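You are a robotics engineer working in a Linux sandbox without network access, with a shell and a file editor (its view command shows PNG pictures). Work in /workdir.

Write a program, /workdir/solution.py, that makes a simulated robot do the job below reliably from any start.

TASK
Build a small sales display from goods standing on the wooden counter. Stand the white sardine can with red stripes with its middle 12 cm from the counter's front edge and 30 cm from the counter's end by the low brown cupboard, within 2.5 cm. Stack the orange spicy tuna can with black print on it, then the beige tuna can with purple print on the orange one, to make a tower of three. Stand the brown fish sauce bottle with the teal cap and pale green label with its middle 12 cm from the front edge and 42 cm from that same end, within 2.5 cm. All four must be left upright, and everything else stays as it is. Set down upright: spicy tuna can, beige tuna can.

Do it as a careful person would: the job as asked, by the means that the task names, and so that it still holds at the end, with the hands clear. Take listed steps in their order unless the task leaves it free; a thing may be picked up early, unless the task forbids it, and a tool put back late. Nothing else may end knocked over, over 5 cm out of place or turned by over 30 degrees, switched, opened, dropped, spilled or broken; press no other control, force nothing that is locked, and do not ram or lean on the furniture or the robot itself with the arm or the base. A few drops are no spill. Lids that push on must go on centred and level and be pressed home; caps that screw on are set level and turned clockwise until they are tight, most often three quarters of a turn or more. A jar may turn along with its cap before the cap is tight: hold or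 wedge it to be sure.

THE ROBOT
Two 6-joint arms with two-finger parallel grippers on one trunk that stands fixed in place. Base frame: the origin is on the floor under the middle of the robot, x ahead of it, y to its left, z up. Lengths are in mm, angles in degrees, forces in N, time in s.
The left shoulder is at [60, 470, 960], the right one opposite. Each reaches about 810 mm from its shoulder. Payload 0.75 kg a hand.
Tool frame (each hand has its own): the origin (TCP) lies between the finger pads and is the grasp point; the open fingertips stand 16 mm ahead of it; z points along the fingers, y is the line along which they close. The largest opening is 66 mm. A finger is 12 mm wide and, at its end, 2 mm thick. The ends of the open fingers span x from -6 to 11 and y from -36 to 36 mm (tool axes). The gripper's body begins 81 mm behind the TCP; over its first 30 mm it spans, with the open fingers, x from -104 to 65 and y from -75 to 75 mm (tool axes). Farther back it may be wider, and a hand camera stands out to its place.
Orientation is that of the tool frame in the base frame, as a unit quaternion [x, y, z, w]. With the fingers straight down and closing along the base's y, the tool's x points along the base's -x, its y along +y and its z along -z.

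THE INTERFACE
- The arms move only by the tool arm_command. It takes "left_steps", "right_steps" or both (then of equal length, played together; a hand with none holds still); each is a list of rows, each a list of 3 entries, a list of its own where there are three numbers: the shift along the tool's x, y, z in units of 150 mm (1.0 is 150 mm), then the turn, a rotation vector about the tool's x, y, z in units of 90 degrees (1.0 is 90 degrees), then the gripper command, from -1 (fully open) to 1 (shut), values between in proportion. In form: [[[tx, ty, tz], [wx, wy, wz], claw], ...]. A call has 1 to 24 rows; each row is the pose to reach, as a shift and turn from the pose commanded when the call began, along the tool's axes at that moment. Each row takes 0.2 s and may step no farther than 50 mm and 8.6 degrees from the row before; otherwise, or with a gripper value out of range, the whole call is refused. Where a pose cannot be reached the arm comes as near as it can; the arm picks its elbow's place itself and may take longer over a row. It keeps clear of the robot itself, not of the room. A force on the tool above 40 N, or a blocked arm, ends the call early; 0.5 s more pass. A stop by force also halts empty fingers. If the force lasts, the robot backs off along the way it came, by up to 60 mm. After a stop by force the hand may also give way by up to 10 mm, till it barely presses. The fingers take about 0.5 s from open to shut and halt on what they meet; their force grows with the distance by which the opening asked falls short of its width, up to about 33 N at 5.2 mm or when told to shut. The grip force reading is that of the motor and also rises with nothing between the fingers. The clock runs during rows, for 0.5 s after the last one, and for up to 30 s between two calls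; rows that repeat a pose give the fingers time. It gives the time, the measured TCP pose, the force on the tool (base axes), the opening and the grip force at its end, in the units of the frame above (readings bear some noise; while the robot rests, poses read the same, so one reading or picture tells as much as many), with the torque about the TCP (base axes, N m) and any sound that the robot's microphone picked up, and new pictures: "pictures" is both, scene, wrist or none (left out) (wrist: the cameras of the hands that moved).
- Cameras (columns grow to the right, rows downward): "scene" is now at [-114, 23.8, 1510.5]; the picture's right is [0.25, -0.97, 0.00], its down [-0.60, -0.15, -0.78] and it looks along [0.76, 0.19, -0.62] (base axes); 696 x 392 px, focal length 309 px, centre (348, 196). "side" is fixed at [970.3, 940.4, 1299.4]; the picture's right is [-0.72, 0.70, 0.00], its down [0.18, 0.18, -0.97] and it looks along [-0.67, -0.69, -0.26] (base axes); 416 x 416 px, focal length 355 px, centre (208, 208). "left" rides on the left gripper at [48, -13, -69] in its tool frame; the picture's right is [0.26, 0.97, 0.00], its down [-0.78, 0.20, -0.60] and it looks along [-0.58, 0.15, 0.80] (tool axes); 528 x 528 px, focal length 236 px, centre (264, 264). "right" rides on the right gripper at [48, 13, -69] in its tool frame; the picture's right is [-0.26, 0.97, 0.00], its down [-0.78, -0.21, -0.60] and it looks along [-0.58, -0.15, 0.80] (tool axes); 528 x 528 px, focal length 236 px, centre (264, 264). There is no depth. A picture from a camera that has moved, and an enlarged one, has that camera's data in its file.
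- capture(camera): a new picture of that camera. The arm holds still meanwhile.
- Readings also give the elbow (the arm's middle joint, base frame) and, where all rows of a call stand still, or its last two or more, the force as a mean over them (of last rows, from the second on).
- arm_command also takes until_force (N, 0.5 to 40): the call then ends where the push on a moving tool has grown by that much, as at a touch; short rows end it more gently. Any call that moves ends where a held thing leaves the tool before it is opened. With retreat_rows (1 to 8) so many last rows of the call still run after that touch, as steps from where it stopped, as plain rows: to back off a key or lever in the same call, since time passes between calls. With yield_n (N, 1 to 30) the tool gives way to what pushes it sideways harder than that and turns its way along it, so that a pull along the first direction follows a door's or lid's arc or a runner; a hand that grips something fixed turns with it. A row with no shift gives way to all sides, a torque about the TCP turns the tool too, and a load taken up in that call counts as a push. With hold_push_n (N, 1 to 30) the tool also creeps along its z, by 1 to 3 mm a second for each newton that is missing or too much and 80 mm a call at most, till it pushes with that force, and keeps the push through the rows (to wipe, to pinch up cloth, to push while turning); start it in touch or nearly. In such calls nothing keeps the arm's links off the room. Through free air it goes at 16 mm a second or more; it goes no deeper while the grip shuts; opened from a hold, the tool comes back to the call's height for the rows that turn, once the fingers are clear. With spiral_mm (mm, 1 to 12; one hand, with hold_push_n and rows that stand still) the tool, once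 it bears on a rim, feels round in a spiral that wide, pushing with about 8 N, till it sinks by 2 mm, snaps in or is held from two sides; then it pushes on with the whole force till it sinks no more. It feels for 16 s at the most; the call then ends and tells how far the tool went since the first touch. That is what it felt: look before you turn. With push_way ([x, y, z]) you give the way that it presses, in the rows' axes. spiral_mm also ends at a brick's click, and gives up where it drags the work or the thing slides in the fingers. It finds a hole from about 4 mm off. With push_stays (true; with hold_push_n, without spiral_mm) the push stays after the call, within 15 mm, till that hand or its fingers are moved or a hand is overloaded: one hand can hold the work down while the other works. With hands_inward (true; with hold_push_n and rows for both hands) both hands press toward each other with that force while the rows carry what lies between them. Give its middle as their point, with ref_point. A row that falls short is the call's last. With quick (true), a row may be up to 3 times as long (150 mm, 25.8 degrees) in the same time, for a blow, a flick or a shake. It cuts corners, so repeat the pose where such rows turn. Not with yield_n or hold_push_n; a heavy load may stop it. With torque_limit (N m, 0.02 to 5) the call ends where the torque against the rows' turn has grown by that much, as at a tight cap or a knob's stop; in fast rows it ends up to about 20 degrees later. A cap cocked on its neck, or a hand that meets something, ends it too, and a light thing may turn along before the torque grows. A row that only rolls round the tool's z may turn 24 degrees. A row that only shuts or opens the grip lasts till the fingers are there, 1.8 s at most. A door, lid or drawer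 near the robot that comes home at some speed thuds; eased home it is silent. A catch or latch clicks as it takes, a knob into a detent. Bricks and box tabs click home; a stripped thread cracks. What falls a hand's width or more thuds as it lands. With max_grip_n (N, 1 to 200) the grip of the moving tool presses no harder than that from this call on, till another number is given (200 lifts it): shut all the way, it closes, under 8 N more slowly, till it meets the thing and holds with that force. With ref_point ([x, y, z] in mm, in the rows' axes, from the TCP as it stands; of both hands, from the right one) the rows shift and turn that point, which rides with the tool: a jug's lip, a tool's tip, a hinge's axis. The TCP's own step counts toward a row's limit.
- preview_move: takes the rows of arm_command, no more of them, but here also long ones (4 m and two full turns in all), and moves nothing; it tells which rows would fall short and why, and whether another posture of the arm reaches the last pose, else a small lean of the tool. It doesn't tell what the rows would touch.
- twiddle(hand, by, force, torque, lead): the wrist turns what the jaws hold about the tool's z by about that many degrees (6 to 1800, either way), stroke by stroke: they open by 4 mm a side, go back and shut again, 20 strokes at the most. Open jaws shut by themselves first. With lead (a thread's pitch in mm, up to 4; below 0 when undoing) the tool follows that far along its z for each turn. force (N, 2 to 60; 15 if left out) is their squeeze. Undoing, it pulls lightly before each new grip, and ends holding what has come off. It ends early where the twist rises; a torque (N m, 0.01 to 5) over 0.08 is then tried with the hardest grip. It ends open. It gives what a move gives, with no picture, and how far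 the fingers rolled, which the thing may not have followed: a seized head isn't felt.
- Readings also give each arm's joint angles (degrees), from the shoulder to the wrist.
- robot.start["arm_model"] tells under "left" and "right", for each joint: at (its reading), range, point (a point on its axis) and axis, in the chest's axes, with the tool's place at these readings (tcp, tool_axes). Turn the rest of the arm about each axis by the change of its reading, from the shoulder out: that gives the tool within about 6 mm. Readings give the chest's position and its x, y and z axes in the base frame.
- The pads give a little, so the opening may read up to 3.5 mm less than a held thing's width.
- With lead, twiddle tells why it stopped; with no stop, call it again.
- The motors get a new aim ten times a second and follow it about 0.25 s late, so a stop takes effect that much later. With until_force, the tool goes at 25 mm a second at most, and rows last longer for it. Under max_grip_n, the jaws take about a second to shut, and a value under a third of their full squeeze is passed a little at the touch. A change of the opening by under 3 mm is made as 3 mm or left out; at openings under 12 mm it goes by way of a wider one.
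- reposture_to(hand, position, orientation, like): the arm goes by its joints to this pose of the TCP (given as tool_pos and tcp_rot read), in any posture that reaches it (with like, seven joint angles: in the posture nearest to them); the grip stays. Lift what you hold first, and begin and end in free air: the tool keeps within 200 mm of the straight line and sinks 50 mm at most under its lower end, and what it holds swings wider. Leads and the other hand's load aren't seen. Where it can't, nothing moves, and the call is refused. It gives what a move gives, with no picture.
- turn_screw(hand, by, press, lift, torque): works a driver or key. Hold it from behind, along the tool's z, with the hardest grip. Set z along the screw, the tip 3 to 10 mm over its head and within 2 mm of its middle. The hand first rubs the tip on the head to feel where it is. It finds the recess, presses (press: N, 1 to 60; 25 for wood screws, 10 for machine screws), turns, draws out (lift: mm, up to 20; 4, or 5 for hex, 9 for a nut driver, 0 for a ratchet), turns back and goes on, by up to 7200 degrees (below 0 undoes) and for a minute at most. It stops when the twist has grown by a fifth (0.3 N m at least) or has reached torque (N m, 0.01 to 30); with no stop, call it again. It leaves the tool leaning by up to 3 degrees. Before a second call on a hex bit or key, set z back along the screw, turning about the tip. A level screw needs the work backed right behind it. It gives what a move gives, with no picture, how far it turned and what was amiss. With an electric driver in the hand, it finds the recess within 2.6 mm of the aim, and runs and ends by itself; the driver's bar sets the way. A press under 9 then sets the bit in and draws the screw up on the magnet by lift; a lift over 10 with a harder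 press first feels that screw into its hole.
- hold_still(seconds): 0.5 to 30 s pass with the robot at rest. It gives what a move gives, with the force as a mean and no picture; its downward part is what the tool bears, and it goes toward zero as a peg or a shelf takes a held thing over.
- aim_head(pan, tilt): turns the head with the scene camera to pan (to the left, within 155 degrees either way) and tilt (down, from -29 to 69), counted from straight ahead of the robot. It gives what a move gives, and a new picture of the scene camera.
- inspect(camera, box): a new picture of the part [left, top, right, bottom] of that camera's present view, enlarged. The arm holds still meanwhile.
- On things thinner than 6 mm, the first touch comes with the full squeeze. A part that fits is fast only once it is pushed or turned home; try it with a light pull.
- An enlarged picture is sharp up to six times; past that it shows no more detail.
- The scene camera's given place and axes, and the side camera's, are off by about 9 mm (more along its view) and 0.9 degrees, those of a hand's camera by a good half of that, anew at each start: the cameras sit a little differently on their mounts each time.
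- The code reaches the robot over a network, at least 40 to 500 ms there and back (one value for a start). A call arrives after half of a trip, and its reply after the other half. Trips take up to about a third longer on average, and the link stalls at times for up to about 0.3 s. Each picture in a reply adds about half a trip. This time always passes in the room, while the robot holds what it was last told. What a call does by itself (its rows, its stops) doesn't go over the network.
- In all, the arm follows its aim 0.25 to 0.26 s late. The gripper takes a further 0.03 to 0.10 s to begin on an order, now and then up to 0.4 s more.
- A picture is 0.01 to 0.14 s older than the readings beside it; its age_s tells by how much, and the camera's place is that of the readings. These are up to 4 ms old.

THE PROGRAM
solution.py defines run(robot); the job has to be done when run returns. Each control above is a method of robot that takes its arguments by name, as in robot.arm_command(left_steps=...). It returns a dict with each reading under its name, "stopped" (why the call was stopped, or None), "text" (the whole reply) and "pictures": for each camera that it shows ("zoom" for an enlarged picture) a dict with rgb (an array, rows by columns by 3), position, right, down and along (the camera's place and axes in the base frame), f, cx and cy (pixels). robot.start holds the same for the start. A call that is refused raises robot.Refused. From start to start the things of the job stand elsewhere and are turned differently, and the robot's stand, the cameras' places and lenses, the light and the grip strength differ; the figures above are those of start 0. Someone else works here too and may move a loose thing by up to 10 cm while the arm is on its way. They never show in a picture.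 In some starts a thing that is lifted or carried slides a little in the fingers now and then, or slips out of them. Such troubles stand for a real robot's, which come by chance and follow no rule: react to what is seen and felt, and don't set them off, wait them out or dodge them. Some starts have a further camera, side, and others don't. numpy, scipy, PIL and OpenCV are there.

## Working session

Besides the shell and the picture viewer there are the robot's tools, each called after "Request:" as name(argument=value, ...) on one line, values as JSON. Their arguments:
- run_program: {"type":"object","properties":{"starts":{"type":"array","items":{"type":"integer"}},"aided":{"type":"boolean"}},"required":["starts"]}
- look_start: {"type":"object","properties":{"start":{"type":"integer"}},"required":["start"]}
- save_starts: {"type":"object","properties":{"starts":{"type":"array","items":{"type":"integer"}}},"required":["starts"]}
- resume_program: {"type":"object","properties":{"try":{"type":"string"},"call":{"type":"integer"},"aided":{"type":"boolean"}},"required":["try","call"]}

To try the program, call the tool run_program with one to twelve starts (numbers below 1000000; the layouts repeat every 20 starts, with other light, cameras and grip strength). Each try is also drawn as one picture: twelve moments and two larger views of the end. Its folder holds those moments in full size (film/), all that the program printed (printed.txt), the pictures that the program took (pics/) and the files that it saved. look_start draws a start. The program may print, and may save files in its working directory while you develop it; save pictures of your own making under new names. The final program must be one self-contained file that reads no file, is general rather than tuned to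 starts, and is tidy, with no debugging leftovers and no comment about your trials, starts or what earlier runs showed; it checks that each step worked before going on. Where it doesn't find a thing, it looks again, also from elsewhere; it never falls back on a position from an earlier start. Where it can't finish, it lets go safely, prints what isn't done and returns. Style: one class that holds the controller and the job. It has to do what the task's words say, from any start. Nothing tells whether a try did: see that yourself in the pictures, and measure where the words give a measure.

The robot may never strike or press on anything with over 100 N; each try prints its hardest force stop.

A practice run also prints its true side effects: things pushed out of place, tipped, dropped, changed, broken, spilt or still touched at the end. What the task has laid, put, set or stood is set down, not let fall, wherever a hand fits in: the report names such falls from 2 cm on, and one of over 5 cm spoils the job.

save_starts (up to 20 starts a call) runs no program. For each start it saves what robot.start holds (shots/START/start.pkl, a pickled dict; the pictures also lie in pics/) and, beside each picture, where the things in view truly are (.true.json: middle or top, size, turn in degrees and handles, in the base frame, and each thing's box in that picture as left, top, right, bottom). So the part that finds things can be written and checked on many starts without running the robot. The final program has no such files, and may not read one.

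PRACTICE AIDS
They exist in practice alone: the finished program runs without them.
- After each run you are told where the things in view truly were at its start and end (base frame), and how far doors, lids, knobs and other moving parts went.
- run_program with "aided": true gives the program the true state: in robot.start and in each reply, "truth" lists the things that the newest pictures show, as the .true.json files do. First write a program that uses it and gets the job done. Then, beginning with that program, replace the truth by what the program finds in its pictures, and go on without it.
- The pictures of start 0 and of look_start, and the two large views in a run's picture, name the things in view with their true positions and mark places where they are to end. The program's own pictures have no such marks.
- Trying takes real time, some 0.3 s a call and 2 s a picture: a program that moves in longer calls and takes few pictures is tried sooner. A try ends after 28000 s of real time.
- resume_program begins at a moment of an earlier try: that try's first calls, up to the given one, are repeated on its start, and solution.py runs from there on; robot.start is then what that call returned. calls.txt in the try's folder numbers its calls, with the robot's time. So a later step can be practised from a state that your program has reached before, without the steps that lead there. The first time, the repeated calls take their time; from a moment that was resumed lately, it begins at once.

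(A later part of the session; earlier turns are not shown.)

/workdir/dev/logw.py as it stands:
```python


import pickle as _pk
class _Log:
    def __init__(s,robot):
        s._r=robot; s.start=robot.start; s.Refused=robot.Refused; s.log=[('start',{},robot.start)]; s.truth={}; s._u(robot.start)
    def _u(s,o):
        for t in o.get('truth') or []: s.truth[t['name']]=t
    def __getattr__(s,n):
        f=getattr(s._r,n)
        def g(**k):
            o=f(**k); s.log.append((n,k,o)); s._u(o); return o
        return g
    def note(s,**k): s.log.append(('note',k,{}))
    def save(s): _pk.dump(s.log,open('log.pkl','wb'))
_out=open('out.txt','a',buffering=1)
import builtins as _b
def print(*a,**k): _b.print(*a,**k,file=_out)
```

```bash
cd /workdir; ls; ls dev runs; cat dev/mk.sh; wc -l dev/p_*.py; cat dev/p_head.py dev/p_motion.py
```

```text
__pycache__
dev
dump.py
pics
runs
shots
solution.py
start0
dev:
base.py
data.py
e1.py
e10.py
e2.py
e3.py
e4.py
e5.py
e6.py
e7.py
e8.py
e9.py
fits.pkl
lib.py
logw.py
mk.sh
mont.py
old
p_head.py
p_job.py
p_motion.py
p_plan.py
p_scene.py
p_vision.py
show.py
simplan.py
tr.pkl
x_collect.py
x_dev.py

runs:
002_start0
003_start0
004_start0
005_start1
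005_start13
006_start11
006_start12
006_start14
006_start17
006_start2
006_start3
006_start5
006_start6
006_start7
006_start9
007_start0
008_start0
008_start1
008_start2
008_start3
008_start4
008_start5
008_start6
008_start7
008_start8
008_start9
cd /workdir/dev; cat p_head.py p_motion.py p_plan.py p_vision.py p_scene.py p_job.py x_dev.py logw.py > ../solution.py; python3 -m py_compile ../solution.py
   75 dev/p_head.py
  350 dev/p_job.py
  143 dev/p_motion.py
  221 dev/p_plan.py
  223 dev/p_scene.py
  260 dev/p_vision.py
 1272 total
"""Builds a sales display: a tower of three cans with a fish sauce bottle beside it."""
import itertools
import math
from types import SimpleNamespace

import cv2
import numpy as np
from scipy.optimize import least_squares
from scipy.spatial.distance import cdist
from scipy.spatial.transform import Rotation

UP = np.array([0.0, 0.0, 1.0])
COUNTER_Z = 845.0
RADIUS = 27.0
SARDINE, SPICY, TUNA, BOTTLE = "sardine can", "spicy tuna can", "beige tuna can", "fish sauce bottle"
HEIGHT = {SARDINE: 86.0, SPICY: 88.0, TUNA: 88.0, BOTTLE: 173.0}
# Each good as a body of revolution: runs (height, radius) of its side, and the rings that show on it.
CAN_SIDE = [((6.0, 26.5), (80.0, 26.5))]
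SIDES = {SARDINE: CAN_SIDE, SPICY: CAN_SIDE, TUNA: CAN_SIDE,
         BOTTLE: [((16.0, 27.2), (80.0, 27.2)), ((102.0, 23.7), (138.0, 13.7)), ((160.0, 15.8), (170.0, 15.8))]}
TUNA_RINGS = [(0.0, 26.8), (5.0, 26.5), (10.5, 26.5), (83.7, 26.5)]
RINGS = {SARDINE: [(0.0, 26.8), (5.0, 26.5), (81.8, 26.5)], SPICY: TUNA_RINGS, TUNA: TUNA_RINGS,
         BOTTLE: [(0.8, 26.5), (14.1, 27.2), (84.3, 27.2)]}
TOP_RADIUS = {SARDINE: 27.0, SPICY: 27.0, TUNA: 27.0, BOTTLE: 16.0}
# Redness and blueness of the plain part of each label (the bottle's cap), relative to the counter's wood.
TINT = {SARDINE: (-0.06, 0.16), SPICY: (0.30, -0.20), TUNA: (0.08, -0.05), BOTTLE: (-0.75, 0.40)}
# Where the goods belong: mm from the front edge and from the cupboard's end, or the can below.
SPOT = {SARDINE: (120.0, 300.0), BOTTLE: (120.0, 420.0)}
BELOW = {SPICY: SARDINE, TUNA: SPICY}
GRIP_HEIGHT = {SARDINE: 54.0, SPICY: 56.0, TUNA: 56.0, BOTTLE: 70.0}
PITCHES = {name: (26, 30, 35, 40, 45, 50, 55, 62, 70) for name in HEIGHT} | {BOTTLE: (20, 25, 30, 34)}
# How high a good is carried over the counter, and brought in over another can.
CARRY, HOVER = 28.0, 44.0
# What one more grasp weighs against a tight or high way, in the costs of plans.
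DETOUR_COST = 12.0

OTHER = {"left": "right", "right": "left"}
SHOULDER = {"left": np.array([60.0, 470.0, 960.0]), "right": np.array([60.0, -470.0, 960.0])}
UPPER_ARM, FOREARM, HAND = 306.0, 300.0, 200.0
# Play that friction leaves between command and position in the first three joints.
PLAY = np.radians([0.35, 1.9, 0.8])
CAMERA = np.array([48.0, 0.0, -69.0])
# The corners of the open fingertips that the hand cameras see, in the tool frame.
FINGERTIPS = np.array([[8.0, -33.5, 16.0], [8.0, 33.5, 16.0]])
# The open hand as balls in the tool frame (x, y, z, radius), and the forearm as balls (behind the wrist, radius).
FINGER_BALLS = [[2, way * y, z, r] for way in (-1, 1) for y, z, r in ((36, 9, 9), (41, -15, 12), (48, -40, 17), (48, -64, 19))]
HAND_BALLS = np.array(
    FINGER_BALLS + [[0, y, -96, 24] for y in (-56, -28, 0, 28, 56)]
    + [[55, 0, -78, 24], [-45, 0, -105, 22], [-80, 0, -105, 33], [0, 0, -135, 35], [0, 0, -170, 36], [0, 0, -200, 40]], float)
FOREARM_BALLS = np.array([[50.0, 48.0], [95.0, 48.0], [150.0, 32.0], [210.0, 32.0]])
BALL_RADII = np.r_[HAND_BALLS[:, 3], FOREARM_BALLS[:, 1]]
# The back of the counter holds other things: the arm keeps before this depth or above this height.
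CLUTTER_DEPTH, CLUTTER_HEIGHT = 290.0, 200.0


class DisplayBuilder:
    """Finds the goods with the head, steers each grasp by the hand's camera and each stacking by the other hand's."""

    def __init__(self, robot):
        self.robot = robot
        self.now = robot.start
        self.claw = {side: -1.0 for side in SHOULDER}
        self.lead = {side: np.zeros(3) for side in SHOULDER}
        self.parked = {side: False for side in SHOULDER}
        self.mount = {side: np.zeros(3) for side in SHOULDER}    # hand camera's true minus given place, tool axes
        self.sightings = {side: [] for side in SHOULDER}         # (place by the head, the arm's offset from it)
        self.woods = {camera: [] for camera in ("scene", *SHOULDER)}
        self.failures = []                                       # plans that did not work out
        self.held = None                                         # the good in a hand
        self.last_seen = None                                    # (side, name, foot in that arm's readings)
        self.head = None
        self.head_lift = 0.0
        self.corner = self.inward = self.lengthwise = None
        self.goods = {}                                          # name: (middle of the foot, axis), by the head

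    # ------------------------------------------------------------------ kinematics

    @staticmethod
    def hand_axes(heading, pitch):
        """Tool axes for fingers that point along heading, pitched down, and close level (degrees)."""
        a, p = math.radians(heading), math.radians(pitch)
        z = np.array([math.cos(a) * math.cos(p), math.sin(a) * math.cos(p), -math.sin(p)])
        y = np.array([-math.sin(a), math.cos(a), 0.0])
        return np.column_stack([np.cross(y, z), y, z])

    def upright_axes(self, heading, held_axis):
        """Tool axes with that heading that stand a held thing upright, given its axis in the tool frame."""
        pitch = math.degrees(math.asin(np.clip(-held_axis[2], -1, 1)))
        roll = math.atan2(held_axis[1], -held_axis[0])
        return self.hand_axes(heading, pitch) @ Rotation.from_euler("z", roll).as_matrix()

    @staticmethod
    def heading_of(axes):
        return math.degrees(math.atan2(axes[1, 2], axes[0, 2]))

    @staticmethod
    def turn_between(start, end):
        return Rotation.align_vectors([end], [start])[0].as_matrix()

    @staticmethod
    def bearing(side, points):
        offset = points - SHOULDER[side]
        return np.degrees(np.arctan2(offset[..., 1], offset[..., 0]))

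    @staticmethod
    def arm_frame(side, joints):
        """Wrist point and forearm axes for the waist, shoulder and elbow angles."""
        yaw, lift, bend = np.moveaxis(joints, -1, 0)[..., None]
        out = np.cos(yaw) * [1.0, 0.0, 0.0] + np.sin(yaw) * [0.0, 1.0, 0.0]
        across = np.cross(UP, out)
        along = out * np.cos(lift - bend) + UP * np.sin(lift - bend)
        wrist = SHOULDER[side] + UPPER_ARM * (out * np.cos(lift) + UP * np.sin(lift)) + FOREARM * along
        return wrist, np.stack([along, across, np.cross(along, across)], axis=-1)

    def split_pose(self, side, tcp, axes):
        """Tool poses as the first three joint angles and the tool's axes seen from the forearm."""
        d = tcp - HAND * axes[..., 2] - SHOULDER[side]
        span = np.clip(np.linalg.norm(d, axis=-1), 50.0, UPPER_ARM + FOREARM - 1.0)
        lift = np.arctan2(d[..., 2], np.hypot(d[..., 0], d[..., 1]))
        lift += np.arccos((UPPER_ARM ** 2 + span ** 2 - FOREARM ** 2) / (2 * UPPER_ARM * span))
        bend = np.arccos((span ** 2 - UPPER_ARM ** 2 - FOREARM ** 2) / (2 * UPPER_ARM * FOREARM))
        joints = np.stack([np.arctan2(d[..., 1], d[..., 0]), lift, bend], axis=-1)
        return joints, np.swapaxes(self.arm_frame(side, joints)[1], -1, -2) @ axes

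    def join_pose(self, side, joints, wrist_axes):
        wrist, forearm = self.arm_frame(side, joints)
        axes = forearm @ wrist_axes
        return wrist + HAND * axes[:, 2], axes

    def pose(self, side):
        return np.array(self.now[side + "_tool_pos"]), Rotation.from_quat(self.now[side + "_tcp_rot"]).as_matrix()

    def swung(self, side, pose, points):
        """The axes that a hand at this pose gets by swinging along with the arm to the points."""
        angles = self.bearing(side, points) - self.bearing(side, pose[0])
        return Rotation.from_rotvec(np.multiply.outer(angles, UP), degrees=True).as_matrix() @ pose[1]

    def between(self, side, start, end, step):
        """Places and axes after start up to end, on a straight line, with the hand swinging along with the arm."""
        turn = Rotation.from_matrix(self.swung(side, start, end[0]).T @ end[1]).as_rotvec()
        angle = math.degrees(np.linalg.norm(turn)) + abs(self.bearing(side, end[0]) - self.bearing(side, start[0]))
        count = max(1, math.ceil(np.linalg.norm(end[0] - start[0]) / step), math.ceil(angle * 5.5 / step))
        shares = np.arange(1, count + 1)[:, None] / count
        points = start[0] + shares * (end[0] - start[0])
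        return points, self.swung(side, start, points) @ Rotation.from_rotvec(shares * turn).as_matrix()

    # ------------------------------------------------------------------ motion

    def call(self, control, **arguments):
        reply = getattr(self.robot, control)(**arguments)
        if "left_tool_pos" in reply:
            self.now = reply
        return reply

    def play_rows(self, side, path):
        """Runs rows through (joints, wrist axes), leading each joint by its play; returns the reason for a stop."""
        joints, wrist_axes = self.split_pose(side, *self.pose(side))
        lead = self.lead[side].copy()
        origin, frame = self.join_pose(side, joints + lead, wrist_axes)
        rows, previous = [], joints
        for goal, goal_axes in path:
            change = goal - previous
            lead = np.where(np.abs(change) > 4e-4, np.sign(change) * PLAY / 2, lead)
            tcp, axes = self.join_pose(side, goal + lead, goal_axes)
            turn = Rotation.from_matrix(frame.T @ axes).as_rotvec(degrees=True)
            rows.append([(frame.T @ (tcp - origin) / 150).tolist(), (turn / 90).tolist(), self.claw[side]])
            previous = goal
        stopped = self.call("arm_command", **{side + "_steps": rows + rows[-1:]})["stopped"]
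        reached = self.split_pose(side, *self.pose(side))[0]
        self.lead[side] = np.zeros(3) if stopped else np.clip(previous + lead - reached, -PLAY / 2, PLAY / 2)
        return stopped

    def travel(self, side, *poses, step=24.0):
        """Moves through the poses, pausing at each; returns the reason if the arm did not get there."""
        self.parked[side] = False
        path = []
        for start, end in zip((self.pose(side), *poses), poses):
            path += path[-1:] + list(zip(*self.split_pose(side, *self.between(side, start, end, step))))
        for part in np.array_split(np.arange(len(path)), math.ceil(len(path) / 22)):
            stopped = self.play_rows(side, [path[i] for i in part])
            if stopped:
                return stopped
            tcp, axes = self.pose(side)
            goal, goal_axes = self.join_pose(side, *path[part[-1]])
            if np.linalg.norm(goal - tcp) > 32.0 or Rotation.from_matrix(axes.T @ goal_axes).magnitude() > 0.15:
                return "fell short"
        return None

    def nudge(self, side, target, step=6.0):
        """A short move of the TCP by the first three joints alone, so that the wrist's play stays out of it."""
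        tcp, axes = self.pose(side)
        joints, wrist_axes = self.split_pose(side, tcp, axes)
        goal = least_squares(lambda q: self.join_pose(side, q, wrist_axes)[0] - target, joints).x
        count = min(22, max(1, math.ceil(np.linalg.norm(target - tcp) / step)))
        path = [(joints + (goal - joints) * (i + 1) / count, wrist_axes) for i in range(count)]
        return self.play_rows(side, path)

    def settle(self, side, target, level=1.5, upward=3.0):
        """Nudges the TCP until it reads within the given level and upward distances of the target."""
        for _ in range(5):
            miss = target - self.pose(side)[0]
            if np.linalg.norm(miss[:2]) < level and abs(miss[2]) < upward:
                break
            stopped = self.nudge(side, target)
            if stopped:
                return stopped
        return None

    def set_claw(self, side, *values):
        self.claw[side] = values[-1]
        self.call("arm_command", **{side + "_steps": [[[0, 0, 0], [0, 0, 0], v] for v in values]})

    def park_pose(self, side):
        """Raised at the side: out of the head's view of the goods, with the wall behind the fingertips."""
        heading = -18.0 if side == "left" else 18.0
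        out = self.hand_axes(heading, 0.0)[:, 2]
        return SHOULDER[side] + 340.0 * out + 250.0 * UP, self.hand_axes(heading, 35.0)
```

```bash
cd /workdir; cat dev/p_plan.py dev/p_job.py
```

```text
    # ------------------------------------------------------------------ room for the arm

    def arm_balls(self, side, tcps, axes):
        """Centres of the balls that make up the hand and the forearm, for each of the poses."""
        wrist, forearm = self.arm_frame(side, self.split_pose(side, tcps, axes)[0])
        return np.concatenate([tcps[..., None, :] + HAND_BALLS[:, :3] @ np.swapaxes(axes, -1, -2),
                               wrist[..., None, :] - FOREARM_BALLS[:, :1] * forearm[..., None, :, 0]], axis=-2)

    def slack(self, side, tcps, axes):
        """How far poses are from the arm's reach, its wrist's stops and a flip of the wrist, on the scale of a gap in mm."""
        wrist = tcps - HAND * axes[:, :, 2] - SHOULDER[side]
        span = np.linalg.norm(wrist, axis=1)
        wrist_axes = self.split_pose(side, tcps, axes)[1]
        ahead, aside, above = wrist_axes[:, :, 2].T
        roll = np.hypot(wrist_axes[:, 0, 1], np.minimum(wrist_axes[:, 0, 0], 0.0))
        flip = np.minimum(np.hypot(aside, np.minimum(above, 0.0)), roll)
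        return np.min([2.0 * (599.0 - span), span - 150.0, np.linalg.norm(wrist[:, :2], axis=1) - 70.0,
                       100.0 * (ahead + 0.55), 130.0 * flip - 7.0], axis=0)

    def gap_to_goods(self, centres, radii, skip):
        gaps = np.full(centres.shape[:-1], math.inf)
        for name, (foot, axis) in self.goods.items():
            if name not in skip:
                along = (centres - foot) @ axis
                radial = np.linalg.norm(centres - foot - along[..., None] * axis, axis=-1)
                for radius, top in ((RADIUS, min(HEIGHT[name], 120.0)), (TOP_RADIUS[name] + 2, HEIGHT[name])):
                    beyond = np.maximum(np.maximum(along - top, -along), 0.0)
                    gaps = np.minimum(gaps, np.hypot(np.maximum(radial - radius, 0.0), beyond) - radii)
        return gaps.min(-1)

    @staticmethod
    def gap_to_arm(centres, radii, arm):
        distances = cdist(centres.reshape(-1, 3), arm.reshape(-1, 3)) - np.resize(BALL_RADII, arm.size // 3)
        return (distances.min(1).reshape(centres.shape[:-1]) - radii).min(-1) - 10.0

    def room(self, side, tcps, axes, skip=(), load=None, other_arm=None):
        """The least gap (mm) round the arm at each pose in its readings; load is (name, foot, axis) in the tool frame."""
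        centres, radii = self.arm_balls(side, tcps, axes), BALL_RADII
        shift = self.offset(side, tcps)[:, None]
        heights = (centres - shift)[..., 2] - COUNTER_Z
        before = CLUTTER_DEPTH - (centres - shift - self.corner) @ self.inward
        before[:, :len(FINGER_BALLS)] += 50.0
        gaps = [self.slack(side, tcps, axes), (heights - radii).min(1) + 8.0,
                (np.maximum(before, heights - CLUTTER_HEIGHT) - radii).min(1)]
        if load:
            name, foot, axis = load
            carried = foot + np.arange(20.0, HEIGHT[name], 25.0)[:, None] * axis
            carried = tcps[:, None] + carried @ np.swapaxes(axes, 1, 2)
            centres, radii = np.hstack([centres, carried]), np.r_[radii, np.full(carried.shape[1], 29.0)]
            gaps += [(tcps - shift[:, 0] - self.corner) @ way - 25.0 for way in (self.inward, self.lengthwise)]
        if other_arm is not None:
            gaps.append(self.gap_to_arm(centres, radii, other_arm))
        return np.min(gaps + [self.gap_to_goods(centres - shift, radii, skip)], axis=0)

    def route(self, side, start, end, skip=(), load=None):
        """(cost, poses after start) of a roomy way to the end pose, or None. A load stays low and over the counter."""
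        other_arm = self.arm_balls(OTHER[side], *self.pose(OTHER[side]))
        room = lambda poses: self.room(side, *poses, skip, load, other_arm)
        least = min(7.0, room(map(np.array, zip(start, end))).min() - 2.0)
        low, high = sorted((start, end), key=lambda pose: pose[0][2])
        ring = [radius * self.hand_axes(heading, 0.0)[:, 2] for radius in (95.0, 150.0) for heading in range(0, 360, 45)]
        vias = [pose[0] + away for pose in (low, high) for away in [0.0] + ring]
        level = lambda point, height: np.r_[point[:2], height]

        def length(way):
            points = np.array([tcp for tcp, _ in way])
            risks = np.maximum(0.0, (points[1:, 2] + points[:-1, 2]) / 2 - low[0][2]) / 25.0 if load else 0.0
            return np.sum(np.linalg.norm(np.diff(points, axis=0), axis=1) * (1.0 + risks))

        ways = [[low, high]]
        for via, keeps in itertools.product(vias, (low, high)):
            axes = self.swung(side, keeps, via)
            for height in low[0][2] + np.array([0.0, 35.0, 70.0, 110.0, 160.0, 220.0, 290.0]):
                top = max(height, high[0][2])
                ways.append([low, (level(low[0], height), low[1]), (level(via, height), axes), (level(via, top), axes),
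                             (level(high[0], top), high[1]), high])
        best, penalties = None, {}
        for way in sorted(ways, key=length):
            cost = length(way)
            if best and cost > min(best[0], length(best[1]) + 250.0):
                break
            for first, second in zip(way, way[1:]):
                key = np.r_[first[0], first[1][:, 2], second[0], second[1][:, 2]].round(2).tobytes()
                if key not in penalties:
                    gaps = room(self.between(side, first, second, 14.0))
                    penalties[key] = np.sum(np.maximum(0.0, 32.0 - gaps) ** 2) / 5.0 if gaps.min() > least else math.inf
                cost += penalties[key]
                if cost > (best[0] if best else 1e9):
                    break
            else:
                best = (cost, way)
        if best is None:
            return None
        way = best[1] if low is start else best[1][::-1]
        moves = lambda a, b: np.linalg.norm(a[0] - b[0]) > 1.0 or not np.allclose(a[1], b[1], atol=0.01)
        return best[0], [b for a, b in zip(way, way[1:]) if moves(a, b)] or [end]

    # ------------------------------------------------------------------ choosing arms and grasps

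    @staticmethod
    def standoff(tcp, axes, back):
        """The TCP's place that far before a grasp."""
        return tcp - back * axes[..., 2] + 0.4 * max(0.0, back - 80.0) * UP

    def grasps(self, side, name, foot, axis, pitch):
        """The TCP, and the costs and axes of the ways in which the hand gets round a good at this pose and away again."""
        tcp = foot + GRIP_HEIGHT[name] * axis + self.offset(side, foot)
        swings = np.arange(-105.0, 106.0, 15.0) if axis[2] > 0.7 else np.zeros(1)
        headings = swings + (self.bearing(side, tcp) if axis[2] > 0.7 else math.degrees(math.atan2(axis[1], axis[0])))
        axes = self.turn_between(UP, axis) @ np.array([self.hand_axes(heading, pitch) for heading in headings])
        tcps = [self.standoff(tcp, axes, back) for back in (-4.0, 30.0, 60.0, 95.0)]
        tcps.append(np.tile(tcp + 40.0 * UP, (len(axes), 1)))
        gaps = self.room(side, np.vstack(tcps), np.vstack([axes] * len(tcps)), (name,)).reshape(len(tcps), -1).min(0)
        costs = np.abs(swings) / 9 + np.maximum(0.0, 26.0 - gaps) ** 2 / 6
        return tcp, costs[gaps > 8.0], axes[gaps > 8.0]

    def is_free(self, name, foot):
        """Whether a good can stand there without touching the others."""
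        centres = foot + np.arange(45.0, HEIGHT[name], 20.0)[:, None] * UP
        return self.gap_to_goods(centres, RADIUS, (name,)) > 12.0

    def grasp_pairs(self, name, goal):
        """(cost, side, pose to take a good, pose to stand it at goal), cheapest first."""
        pairs = []
        for side, pitch in itertools.product(SHOULDER, PITCHES[name] if self.is_free(name, goal) else ()):
            tcp, take_costs, takes = self.grasps(side, name, *self.goods[name], pitch)
            put_tcp, put_costs, puts = self.grasps(side, name, goal, UP, pitch) if len(takes) else (goal, [], [])
            for take_cost, take in zip(take_costs, takes):
                carried = self.swung(side, (tcp, take), put_tcp)
                take_cost += abs(pitch - (30 if name == BOTTLE else 50)) / 4
                take_cost += 8.0 * sum(failed.name == name and failed.axes[:, 2] @ take[:, 2] > 0.97 for failed in self.failures)
                for put_cost, put in zip(put_costs, puts):
                    twist = math.acos(min(1.0, max(-1.0, (np.sum(carried * put) - 1) / 2)))
                    pairs.append((take_cost + put_cost + 2.5 * twist, side, (tcp, take), (put_tcp, put)))
        return sorted(pairs, key=lambda pair: pair[0])

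    def plan_transfer(self, name, goal):
        """The best plan that stands a good with its foot at goal, or None.

        A plan names the arm, the tool axes to take the good with, the heading to set it down with and,
        for stacking, the pose from which the other hand watches.
        """
        axis, stacking, best = self.goods[name][1], goal[2] > COUNTER_Z + 40.0, None
        for cost, side, (tcp, axes), (put_tcp, put_axes) in self.grasp_pairs(name, goal)[:12]:
            if best and cost > best.cost:
                break
            start = (tcp + self.lift_height(name, axis) * UP, axes)
            end = (put_tcp + (HOVER if stacking else CARRY) * UP, put_axes)
            carry = self.route(side, start, end, (name,), (name, -GRIP_HEIGHT[name] * axes.T @ axis, axes.T @ axis))
            if carry is None:
                continue
            lookout = None
            if stacking:
                way = [(self.standoff(tcp, axes, 150.0), axes), (tcp, axes), start, *carry[1], (put_tcp, put_axes)]
                busy = np.vstack([self.arm_balls(side, *self.between(side, a, b, 60.0)) for a, b in zip(way, way[1:])])
                lookout = self.plan_lookout(OTHER[side], goal, busy)
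            cost += carry[0] / 150.0
            if (lookout or not stacking) and (best is None or cost < best.cost):
                best = SimpleNamespace(cost=cost, name=name, goal=goal, side=side, axes=axes,
                                       heading=self.heading_of(put_axes), lookout=lookout)
        return best

    def spare_spots(self, name, near):
        """Places on the counter, nearest first, where a good is clear of the others and of the display's places."""
        spots = self.counter_point(*np.array(list(itertools.product((75.0, 130.0, 185.0), np.arange(70.0, 850.0, 55.0)))).T)
        taken = [foot + share * HEIGHT[other] * axis for other, (foot, axis) in self.goods.items() if other != name
                 for share in (0.0, 1.0)] + [self.counter_point(*spot) for spot in SPOT.values()]
        spots = spots[cdist(spots[:, :2], np.array(taken)[:, :2]).min(1) > 100.0]
        return spots[np.argsort(np.linalg.norm(spots - near, axis=1))]

    def plan_aside(self, name):
        """A plan that stands a good on a spare spot nearby, or None."""
        plans = (self.plan_transfer(name, spot) for spot in self.spare_spots(name, self.goods[name][0])[:10])
        return min(itertools.islice(filter(None, plans), 4), key=lambda plan: plan.cost, default=None)

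    def plan_detour(self, name, goal):
        """A plan that moves this good or one in its way to a spare spot, with the cost of the whole way round; or None."""
        def after(other, spot, planner):
            pose, self.goods[other] = self.goods[other], (spot, UP)
            result = planner(name, goal)
            self.goods[other] = pose
            return result

        options, plans = [], []
        for other in list(self.goods):
            if self.standing_on(other) or (other != BOTTLE and self.in_place(other)):
                continue
            for spot in self.spare_spots(other, self.goods[other][0])[:16]:
                second = after(other, spot, self.grasp_pairs)
                first = second and self.grasp_pairs(other, spot)
                if first:
                    options.append((first[0][0] + second[0][0] + np.linalg.norm(spot - self.goods[other][0]) / 100, other, spot))
        for _, other, spot in sorted(options, key=lambda option: option[0])[:6]:
            second = after(other, spot, self.plan_transfer)
            first = second and self.plan_transfer(other, spot)
            if first:
                first.cost += second.cost + DETOUR_COST
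                plans.append(first)
        return min(plans, key=lambda plan: plan.cost, default=None)

    @staticmethod
    def lift_height(name, axis):
        """How far the TCP rises from a grasp, so that the good clears the counter once it is upright."""
        return CARRY + (GRIP_HEIGHT[name] - RADIUS) * (1.0 - axis[2])

    def plan_lookout(self, side, target, busy):
        """A pose from which this hand's camera sees the target point well, clear of the busy arm's balls; or None."""
        shift = self.offset(side, target)
        swings, elevations, distances = np.array(list(itertools.product(range(-75, 76, 15), (15, 25, 35), (200, 240, 290)))).T
        headings = self.bearing(side, target + shift) + swings
        axes = np.array([self.hand_axes(heading, elevation + 18.0) for heading, elevation in zip(headings, elevations)])
        sights = distances[:, None] * np.array([self.hand_axes(*way)[:, 2] for way in zip(headings, elevations)])
        tcps = target + shift - sights - axes @ CAMERA
        gaps = self.room(side, tcps, axes, other_arm=busy)
        rays = np.stack([target + share * drop * UP - (1 - share) * sights
                         for share in np.linspace(0.1, 0.6, 6) for drop in (-50.0, 30.0)], axis=1)
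        costs = np.abs(swings) / 8 + elevations / 5 + distances / 15 + np.maximum(0.0, 45.0 - gaps) / 2
        costs[(gaps < 20.0) | (self.gap_to_goods(rays, 25.0, ()) < 0.0)] = math.inf
        best = np.argmin(costs)
        return (tcps[best], axes[best]) if np.isfinite(costs[best]) else None

    # ------------------------------------------------------------------ taking

    def go(self, side, end):
        """Moves the empty hand to a pose by a way that has room; tells whether it got there."""
        way = self.route(side, self.pose(side), end)
        stopped = "no way" if way is None else self.travel(side, *way[1])
        self.say("go", side, way and round(way[0]), stopped)
        return not stopped

    def park(self, side):
        if self.parked[side]:
            return
        if self.corner is None or not self.go(side, self.park_pose(side)):
            tcp, axes = self.pose(side)
            self.travel(side, (np.r_[tcp[:2], max(tcp[2], 1170.0)], axes))
            self.travel(side, self.park_pose(side))
        self.parked[side] = True

    def holds(self, side):
        return 44.0 < self.now[side + "_finger_gap"] < 60.0

    def withdraw(self, side, distance=95.0):
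        """Opens the hand gently and draws it back along its fingers."""
        if self.claw[side] > -1.0:
            self.set_claw(side, -0.6, -0.8, -1.0, -1.0)
        tcp, axes = self.pose(side)
        if distance > 40.0:
            self.nudge(side, tcp - 32.0 * axes[:, 2], step=8.0)
< truncated lines 250-295 >
...pop(0)
            elif back == 0.0 and abs(miss[1]) < 3.0 and np.linalg.norm(miss) < 7.0:
                self.note_sighting(side, place, self.last_seen[2])
                self.last_seen = None
                return foot, axis, self.turn_between(turn.T @ true_axis + np.mean(leans, axis=0), turn.T @ true_axis)
        if leans:
            tcp, turn = self.pose(side)
            self.withdraw(side, 95.0 - (foot + height * axis - tcp) @ turn[:, 2])
        return None

    def take(self, plan):
        """Grips a good, notes how it sits in the hand and lifts it; tells whether it was gripped."""
        side, name = plan.side, plan.name
        found = self.steer_to(plan)
        if found is None:
            return False
        tcp, axes = self.pose(side)
        foot, axis, tilt = axes.T @ (found[0] - tcp), axes.T @ found[1], found[2]
        self.set_claw(side, -0.75, -0.6, -0.45, 0.0, 1.0, 1.0, 1.0)
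        if not self.holds(side):
            self.withdraw(side)
            return False
        view = self.hand_view(side)
        tcp, axes = self.pose(side)
        foot[1] -= foot[1] + GRIP_HEIGHT[name] * axis[1]
        score, foot, axis = self.refine(view, name, tcp + axes @ foot, axes @ axis, 2.5, 1.0)
        self.say("grip", self.now[side + "_finger_gap"], self.now[side + "_finger_force"], round(score, 2), axes.T @ (foot - tcp), np.degrees(axes.T @ axis), fit=(name, foot, axis), view=view)
        grid = self.label_grid(name, foot, axis, view["position"])
        load = (name, axes.T @ (foot - tcp), axes.T @ axis)
        self.held = SimpleNamespace(side=side, load=load, gripped=load, tilt=tilt,
                                    grid=(grid - tcp) @ axes, print=self.print_at(view, grid))
        lifted = tcp + self.lift_height(name, self.goods.pop(name)[1]) * UP
        self.travel(side, (lifted, axes), step=10.0)
        return True

    # ------------------------------------------------------------------ carrying and setting down

    def check_load(self):
        """Looks how the held good sits in the hand now; tells whether it is still there."""
        held = self.held
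        if not self.holds(held.side):
            return False
        view = self.hand_view(held.side)
        tcp, axes = self.pose(held.side)
        score, foot, axis = self.find_slip(view, tcp, axes, held.gripped, held.grid, held.print)
        self.say("load", round(score, 2), "grip", round(-foot @ axis, 1), "swing", np.degrees(axis - held.gripped[2]), self.now[held.side + "_finger_gap"], fit=(held.load[0], tcp + axes @ foot, axes @ axis), view=view)
        if score > 0.5:
            held.load = (held.load[0], foot, axis)
        return True

    def held_foot(self):
        """The held good's foot in the arm's readings, and the same as the head would see it."""
        tcp, axes = self.pose(self.held.side)
        foot = tcp + axes @ self.held.tilt @ self.held.load[1]
        return foot, foot - self.offset(self.held.side, foot)

    def pose_to_stand(self, heading, foot):
        """The tool pose at which the held good stands upright with its foot there."""
        axes = self.upright_axes(heading, self.held.tilt @ self.held.load[2])
        return foot - axes @ self.held.tilt @ self.held.load[1], axes

    def carry(self, goal, heading, slide_allowed):
        """Brings the held good upright over goal, looking at it on the way; tells whether it got there."""
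        side = self.held.side
        hover = goal + self.offset(side, goal) + (HOVER if goal[2] > COUNTER_Z + 40.0 else CARRY) * UP
        arrived = False
        for _ in range(5):
            if not self.check_load():
                return False
            if arrived:
                return True
            name, foot, axis = self.held.load
            if -foot @ axis > GRIP_HEIGHT[name] + slide_allowed:
                return False
            tcp, axes = self.pose(side)
            start = (tcp + max(0.0, COUNTER_Z + CARRY - self.held_foot()[1][2]) * UP, axes)
            way = self.route(side, start, self.pose_to_stand(heading, hover), load=self.held.load)
            self.say("carry", way and (round(way[0]), np.array([p[0] for p in way[1]]).round().tolist()))
            if way is None:
                return False
            leg = list(itertools.takewhile(lambda pose: pose[0][2] < start[0][2] + 40.0, way[1]))
            if not leg or np.linalg.norm(leg[-1][0] - start[0]) < 50.0:
                leg = way[1]
            arrived = len(leg) == len(way[1])
            stopped = self.travel(side, start, *leg, step=22.0)
            if stopped:
                self.say("stopped", stopped)
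                return False
        return False

    def lower_to_counter(self, heading, place):
        """Sets the held good upright on the counter at that place, feeling for it; tells whether it stands there."""
        side = self.held.side
        floor = place + self.offset(side, place)
        end = self.pose_to_stand(heading, floor + 14.0 * UP)
        if self.travel(side, end, step=8.0) or self.settle(side, end[0], 2.5, 9.0):
            return False
        stalls = 0
        for _ in range(10):
            before = self.pose(side)[0]
            stopped = self.nudge(side, np.r_[end[0][:2], before[2] - 7.0], step=3.5)
            self.say("lower", self.held_foot()[0] - floor, self.now[side + "_contact_force"], stopped)
            if stopped or not self.holds(side):
                break
            stalls = stalls + 1 if before[2] - self.pose(side)[0][2] < 2.0 else 0
            if stalls > (0 if self.held_foot()[0][2] < floor[2] + 6.0 else 1):
                break
        return self.holds(side)

    def watch(self, side, name, foot, reach):
        """A standing good's (foot, axis) as this hand's camera sees it, or None."""
        view = self.hand_view(side)
        score, foot, axis = self.fit_near(view, name, foot, UP, reach, 7.0)
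        self.say("watch", name, round(score, 2), foot, np.degrees(axis[:2]), fit=(name, foot, axis), view=view)
        return (foot, axis) if score > 0.43 else None

    def lower_onto_can(self, lower):
        """Centres the held can over the lower one by the other hand's pictures and sets it on it; tells whether it did."""
        side, name = self.held.side, self.held.load[0]
        watcher, lower_name = OTHER[side], BELOW[name]
        whole = self.call("capture", camera=watcher)["pictures"][watcher]
        top = lower[0] + HEIGHT[lower_name] * lower[1]
        region = top + np.array(list(itertools.product((-45, 45), (-45, 45), (-95, 120))))
        upper, searches, pressed_at = (top + (HOVER - 10.0) * lower[1], lower[1]), [(40.0, 10.0)], None
        for _ in range(12):
            picture = self.enlarge(watcher, whole, region, 200)
            view = self.hand_view(watcher, picture)
            for reach, lean in searches:
                score, *seen = self.fit_near(view, name, *upper, reach, lean)
                if score > 0.5:
                    break
            upper, searches = seen, [(12.0, 4.0), (36.0, 10.0)]
            under = self.hand_view(watcher, picture, [self.hull(name, *upper)])
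            lower_score, *lower = self.fit_near(under, lower_name, *lower, 6.0, 2.0)
            level = self.turn_between(lower[1], UP)
            miss = level @ (lower[0] + HEIGHT[lower_name] * lower[1] - upper[0])
            lean = level @ upper[1]
            off, gap = np.linalg.norm(miss[:2]), -miss[2] - RADIUS * np.linalg.norm(lean[:2])
            self.say("stack", round(score, 2), round(lower_score, 2), "miss", miss, "lean", np.degrees(lean[:2]), "gap", round(gap, 1), self.now[side + "_contact_force"], fit=(name, *upper), fit2=(lower_name, *lower), view=view)
            if min(score, lower_score) < 0.38 or not self.holds(side):
                return False
            tcp, axes = self.pose(side)
            stalled = pressed_at is not None and pressed_at - tcp[2] < 1.5
            if off < 6.0 and np.linalg.norm(lean[:2]) < 0.12 and gap < (9.0 if stalled else 1.5):
                return True
            foot, pressed_at = self.held_foot()[0], None
            if gap < 4.0:
                stopped = self.nudge(side, tcp + (11.0 - gap) * UP)
            elif np.linalg.norm(lean[:2]) > 0.075 or gap > 24.0:
                axes = self.upright_axes(self.heading_of(axes), axes.T @ lean)
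                target = foot + np.r_[miss[:2], 16.0 - gap] - axes @ self.held.tilt @ self.held.load[1]
                stopped = self.travel(side, (target, axes), step=8.0)
                upper[1] = lower[1]
            elif off > 3.5:
                target = tcp + np.r_[miss[:2], max(10.0 - gap, -8.0)]
                stopped = self.nudge(side, target) or self.settle(side, target, 2.0, 5.0)
            else:
                stopped, pressed_at = self.nudge(side, tcp + np.r_[miss[:2], -gap - 2.5], step=3.0), tcp[2]
            if stopped:
                self.say("stopped", stopped)
                return False
            upper[0] = upper[0] + level.T @ (self.held_foot()[0] - foot)
        return False

    def put_down(self):
        """Stands the held good on the counter where it is, or else on the nearest spare spot."""
        side, name = self.held.side, self.held.load[0]
        here = np.r_[self.held_foot()[1][:2], COUNTER_Z]
        for spot in [here, *self.spare_spots(name, here)[:8]]:
            if self.holds(side) and self.is_free(name, spot):
                pitch = -math.degrees(math.asin(self.held.load[2][2]))
                tcp, _, options = self.grasps(side, name, spot, UP, pitch)
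                carried = self.swung(side, self.pose(side), tcp)
                heading = self.heading_of(max(options, key=lambda axes: np.sum(axes * carried), default=carried))
                low = spot is here and self.held_foot()[1][2] < COUNTER_Z + CARRY + 15.0 and (carried @ self.held.load[2])[2] > 0.9
                if low:
                    heading = self.heading_of(carried)
                if (low or (len(options) and self.carry(spot, heading, math.inf))) and self.lower_to_counter(heading, spot):
                    return
        if self.holds(side):
            self.lower_to_counter(self.heading_of(self.pose(side)[1]), np.r_[self.held_foot()[1][:2], COUNTER_Z])

    def let_go(self, height):
        """Frees the hand from its good, which stands at that height or has slipped out."""
        side, name = self.held.side, self.held.load[0]
        reading, place = self.held_foot()
        self.goods[name] = (np.r_[place[:2], height], UP)
        if self.holds(side):
            self.last_seen = (side, name, reading)
            self.withdraw(side)
        else:
            tcp, axes = self.pose(side)
            self.travel(side, (tcp + 45.0 * UP - 20.0 * axes[:, 2], axes), step=12.0)
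            self.withdraw(side, 40.0)
        self.held = None

    def transfer(self, plan):
        """Takes a good and stands it at the plan's goal; tells whether all of that went as meant."""
        side, name, goal = plan.side, plan.name, plan.goal
        self.say("transfer", name, side, round(plan.cost, 1), "pitch", round(math.degrees(math.asin(-plan.axes[2, 2]))), "swing", round(self.heading_of(plan.axes) - self.bearing(side, self.goods[name][0])), round(plan.heading - self.bearing(side, goal)), "to", (goal - self.corner) @ np.array([self.inward, self.lengthwise, UP]).T)
        if plan.lookout:
            watcher, place = OTHER[side], self.goods[BELOW[name]][0]
            lower = self.go(watcher, plan.lookout) and self.watch(watcher, BELOW[name], place + self.offset(watcher, place), 48.0)
            if not lower:
                return False
            if not self.sightings[watcher]:
                self.note_sighting(watcher, place, lower[0])
        if not self.take(plan):
            return False
        done = self.carry(goal, plan.heading, slide_allowed=14.0)
        done = done and (self.lower_onto_can(lower) if plan.lookout else self.lower_to_counter(plan.heading, goal))
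        self.say("done", done, self.now[side + "_finger_gap"])
        if not done:
            self.put_down()
        self.let_go(goal[2] if done else COUNTER_Z)
        return done

    # ------------------------------------------------------------------ the job

    def goal_of(self, name):
        if name in SPOT:
            return self.counter_point(*SPOT[name])
        return self.goods[BELOW[name]][0] + HEIGHT[BELOW[name]] * UP

    def standing_on(self, name):
        """The can that stands on this good, or None."""
        top = self.goods[name][0] + HEIGHT[name] * UP
        return next((other for other, (foot, _) in self.goods.items() if np.linalg.norm(foot - top) < 40.0), None)

    def in_place(self, name):
        if name not in self.goods or self.goods[name][1][2] < 0.9 or (name in BELOW and not self.in_place(BELOW[name])):
            return False
        allowed = (14.0 if name in SPOT else 12.0) + (6.0 if self.standing_on(name) else 0.0)
        return np.linalg.norm(self.goods[name][0] - self.goal_of(name)) < allowed

    def next_plan(self, name):
        """The next move that helps this good to its place, or None."""
        top = name
        while self.standing_on(top):
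            top = self.standing_on(top)
        if top != name or self.goods[name][1][2] < 0.9:
            plan = self.plan_aside(top)
            if plan or top != name:
                return plan
        direct = self.plan_transfer(name, self.goal_of(name))
        if direct and direct.cost < DETOUR_COST + 20.0:
            return direct
        detour = self.plan_detour(name, self.goal_of(name))
        self.say("direct", direct and round(direct.cost), "detour", detour and round(detour.cost))
        return min(filter(None, (direct, detour)), key=lambda plan: plan.cost, default=None)

    def build(self):
        for side in SHOULDER:
            self.park(side)
            self.calibrate_hand(side)
        self.find_counter()
        for _ in range(16):
            self.say("state", *[f"{n[:5]} {(self.goods[n][0] - self.corner) @ np.array([self.inward, self.lengthwise, UP]).T}" for n in self.goods])
            name = next((name for name in HEIGHT if not self.in_place(name)), None)
            if name is None:
                return
            if name not in self.goods:
                raise RuntimeError(f"the {name} is not to be seen")
            plan = self.next_plan(name)
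            if plan is None:
                raise RuntimeError(f"no arm gets the {name} to its place")
            self.last_seen = None
            if not self.transfer(plan):
                self.failures.append(plan)
            for side in (plan.side, OTHER[plan.side]):
                self.park(side)
            self.survey()
            if self.last_seen and self.last_seen[1] in self.goods:
                side, name, reading = self.last_seen
                self.note_sighting(side, self.goods[name][0], reading)
        raise RuntimeError("too many attempts")
```

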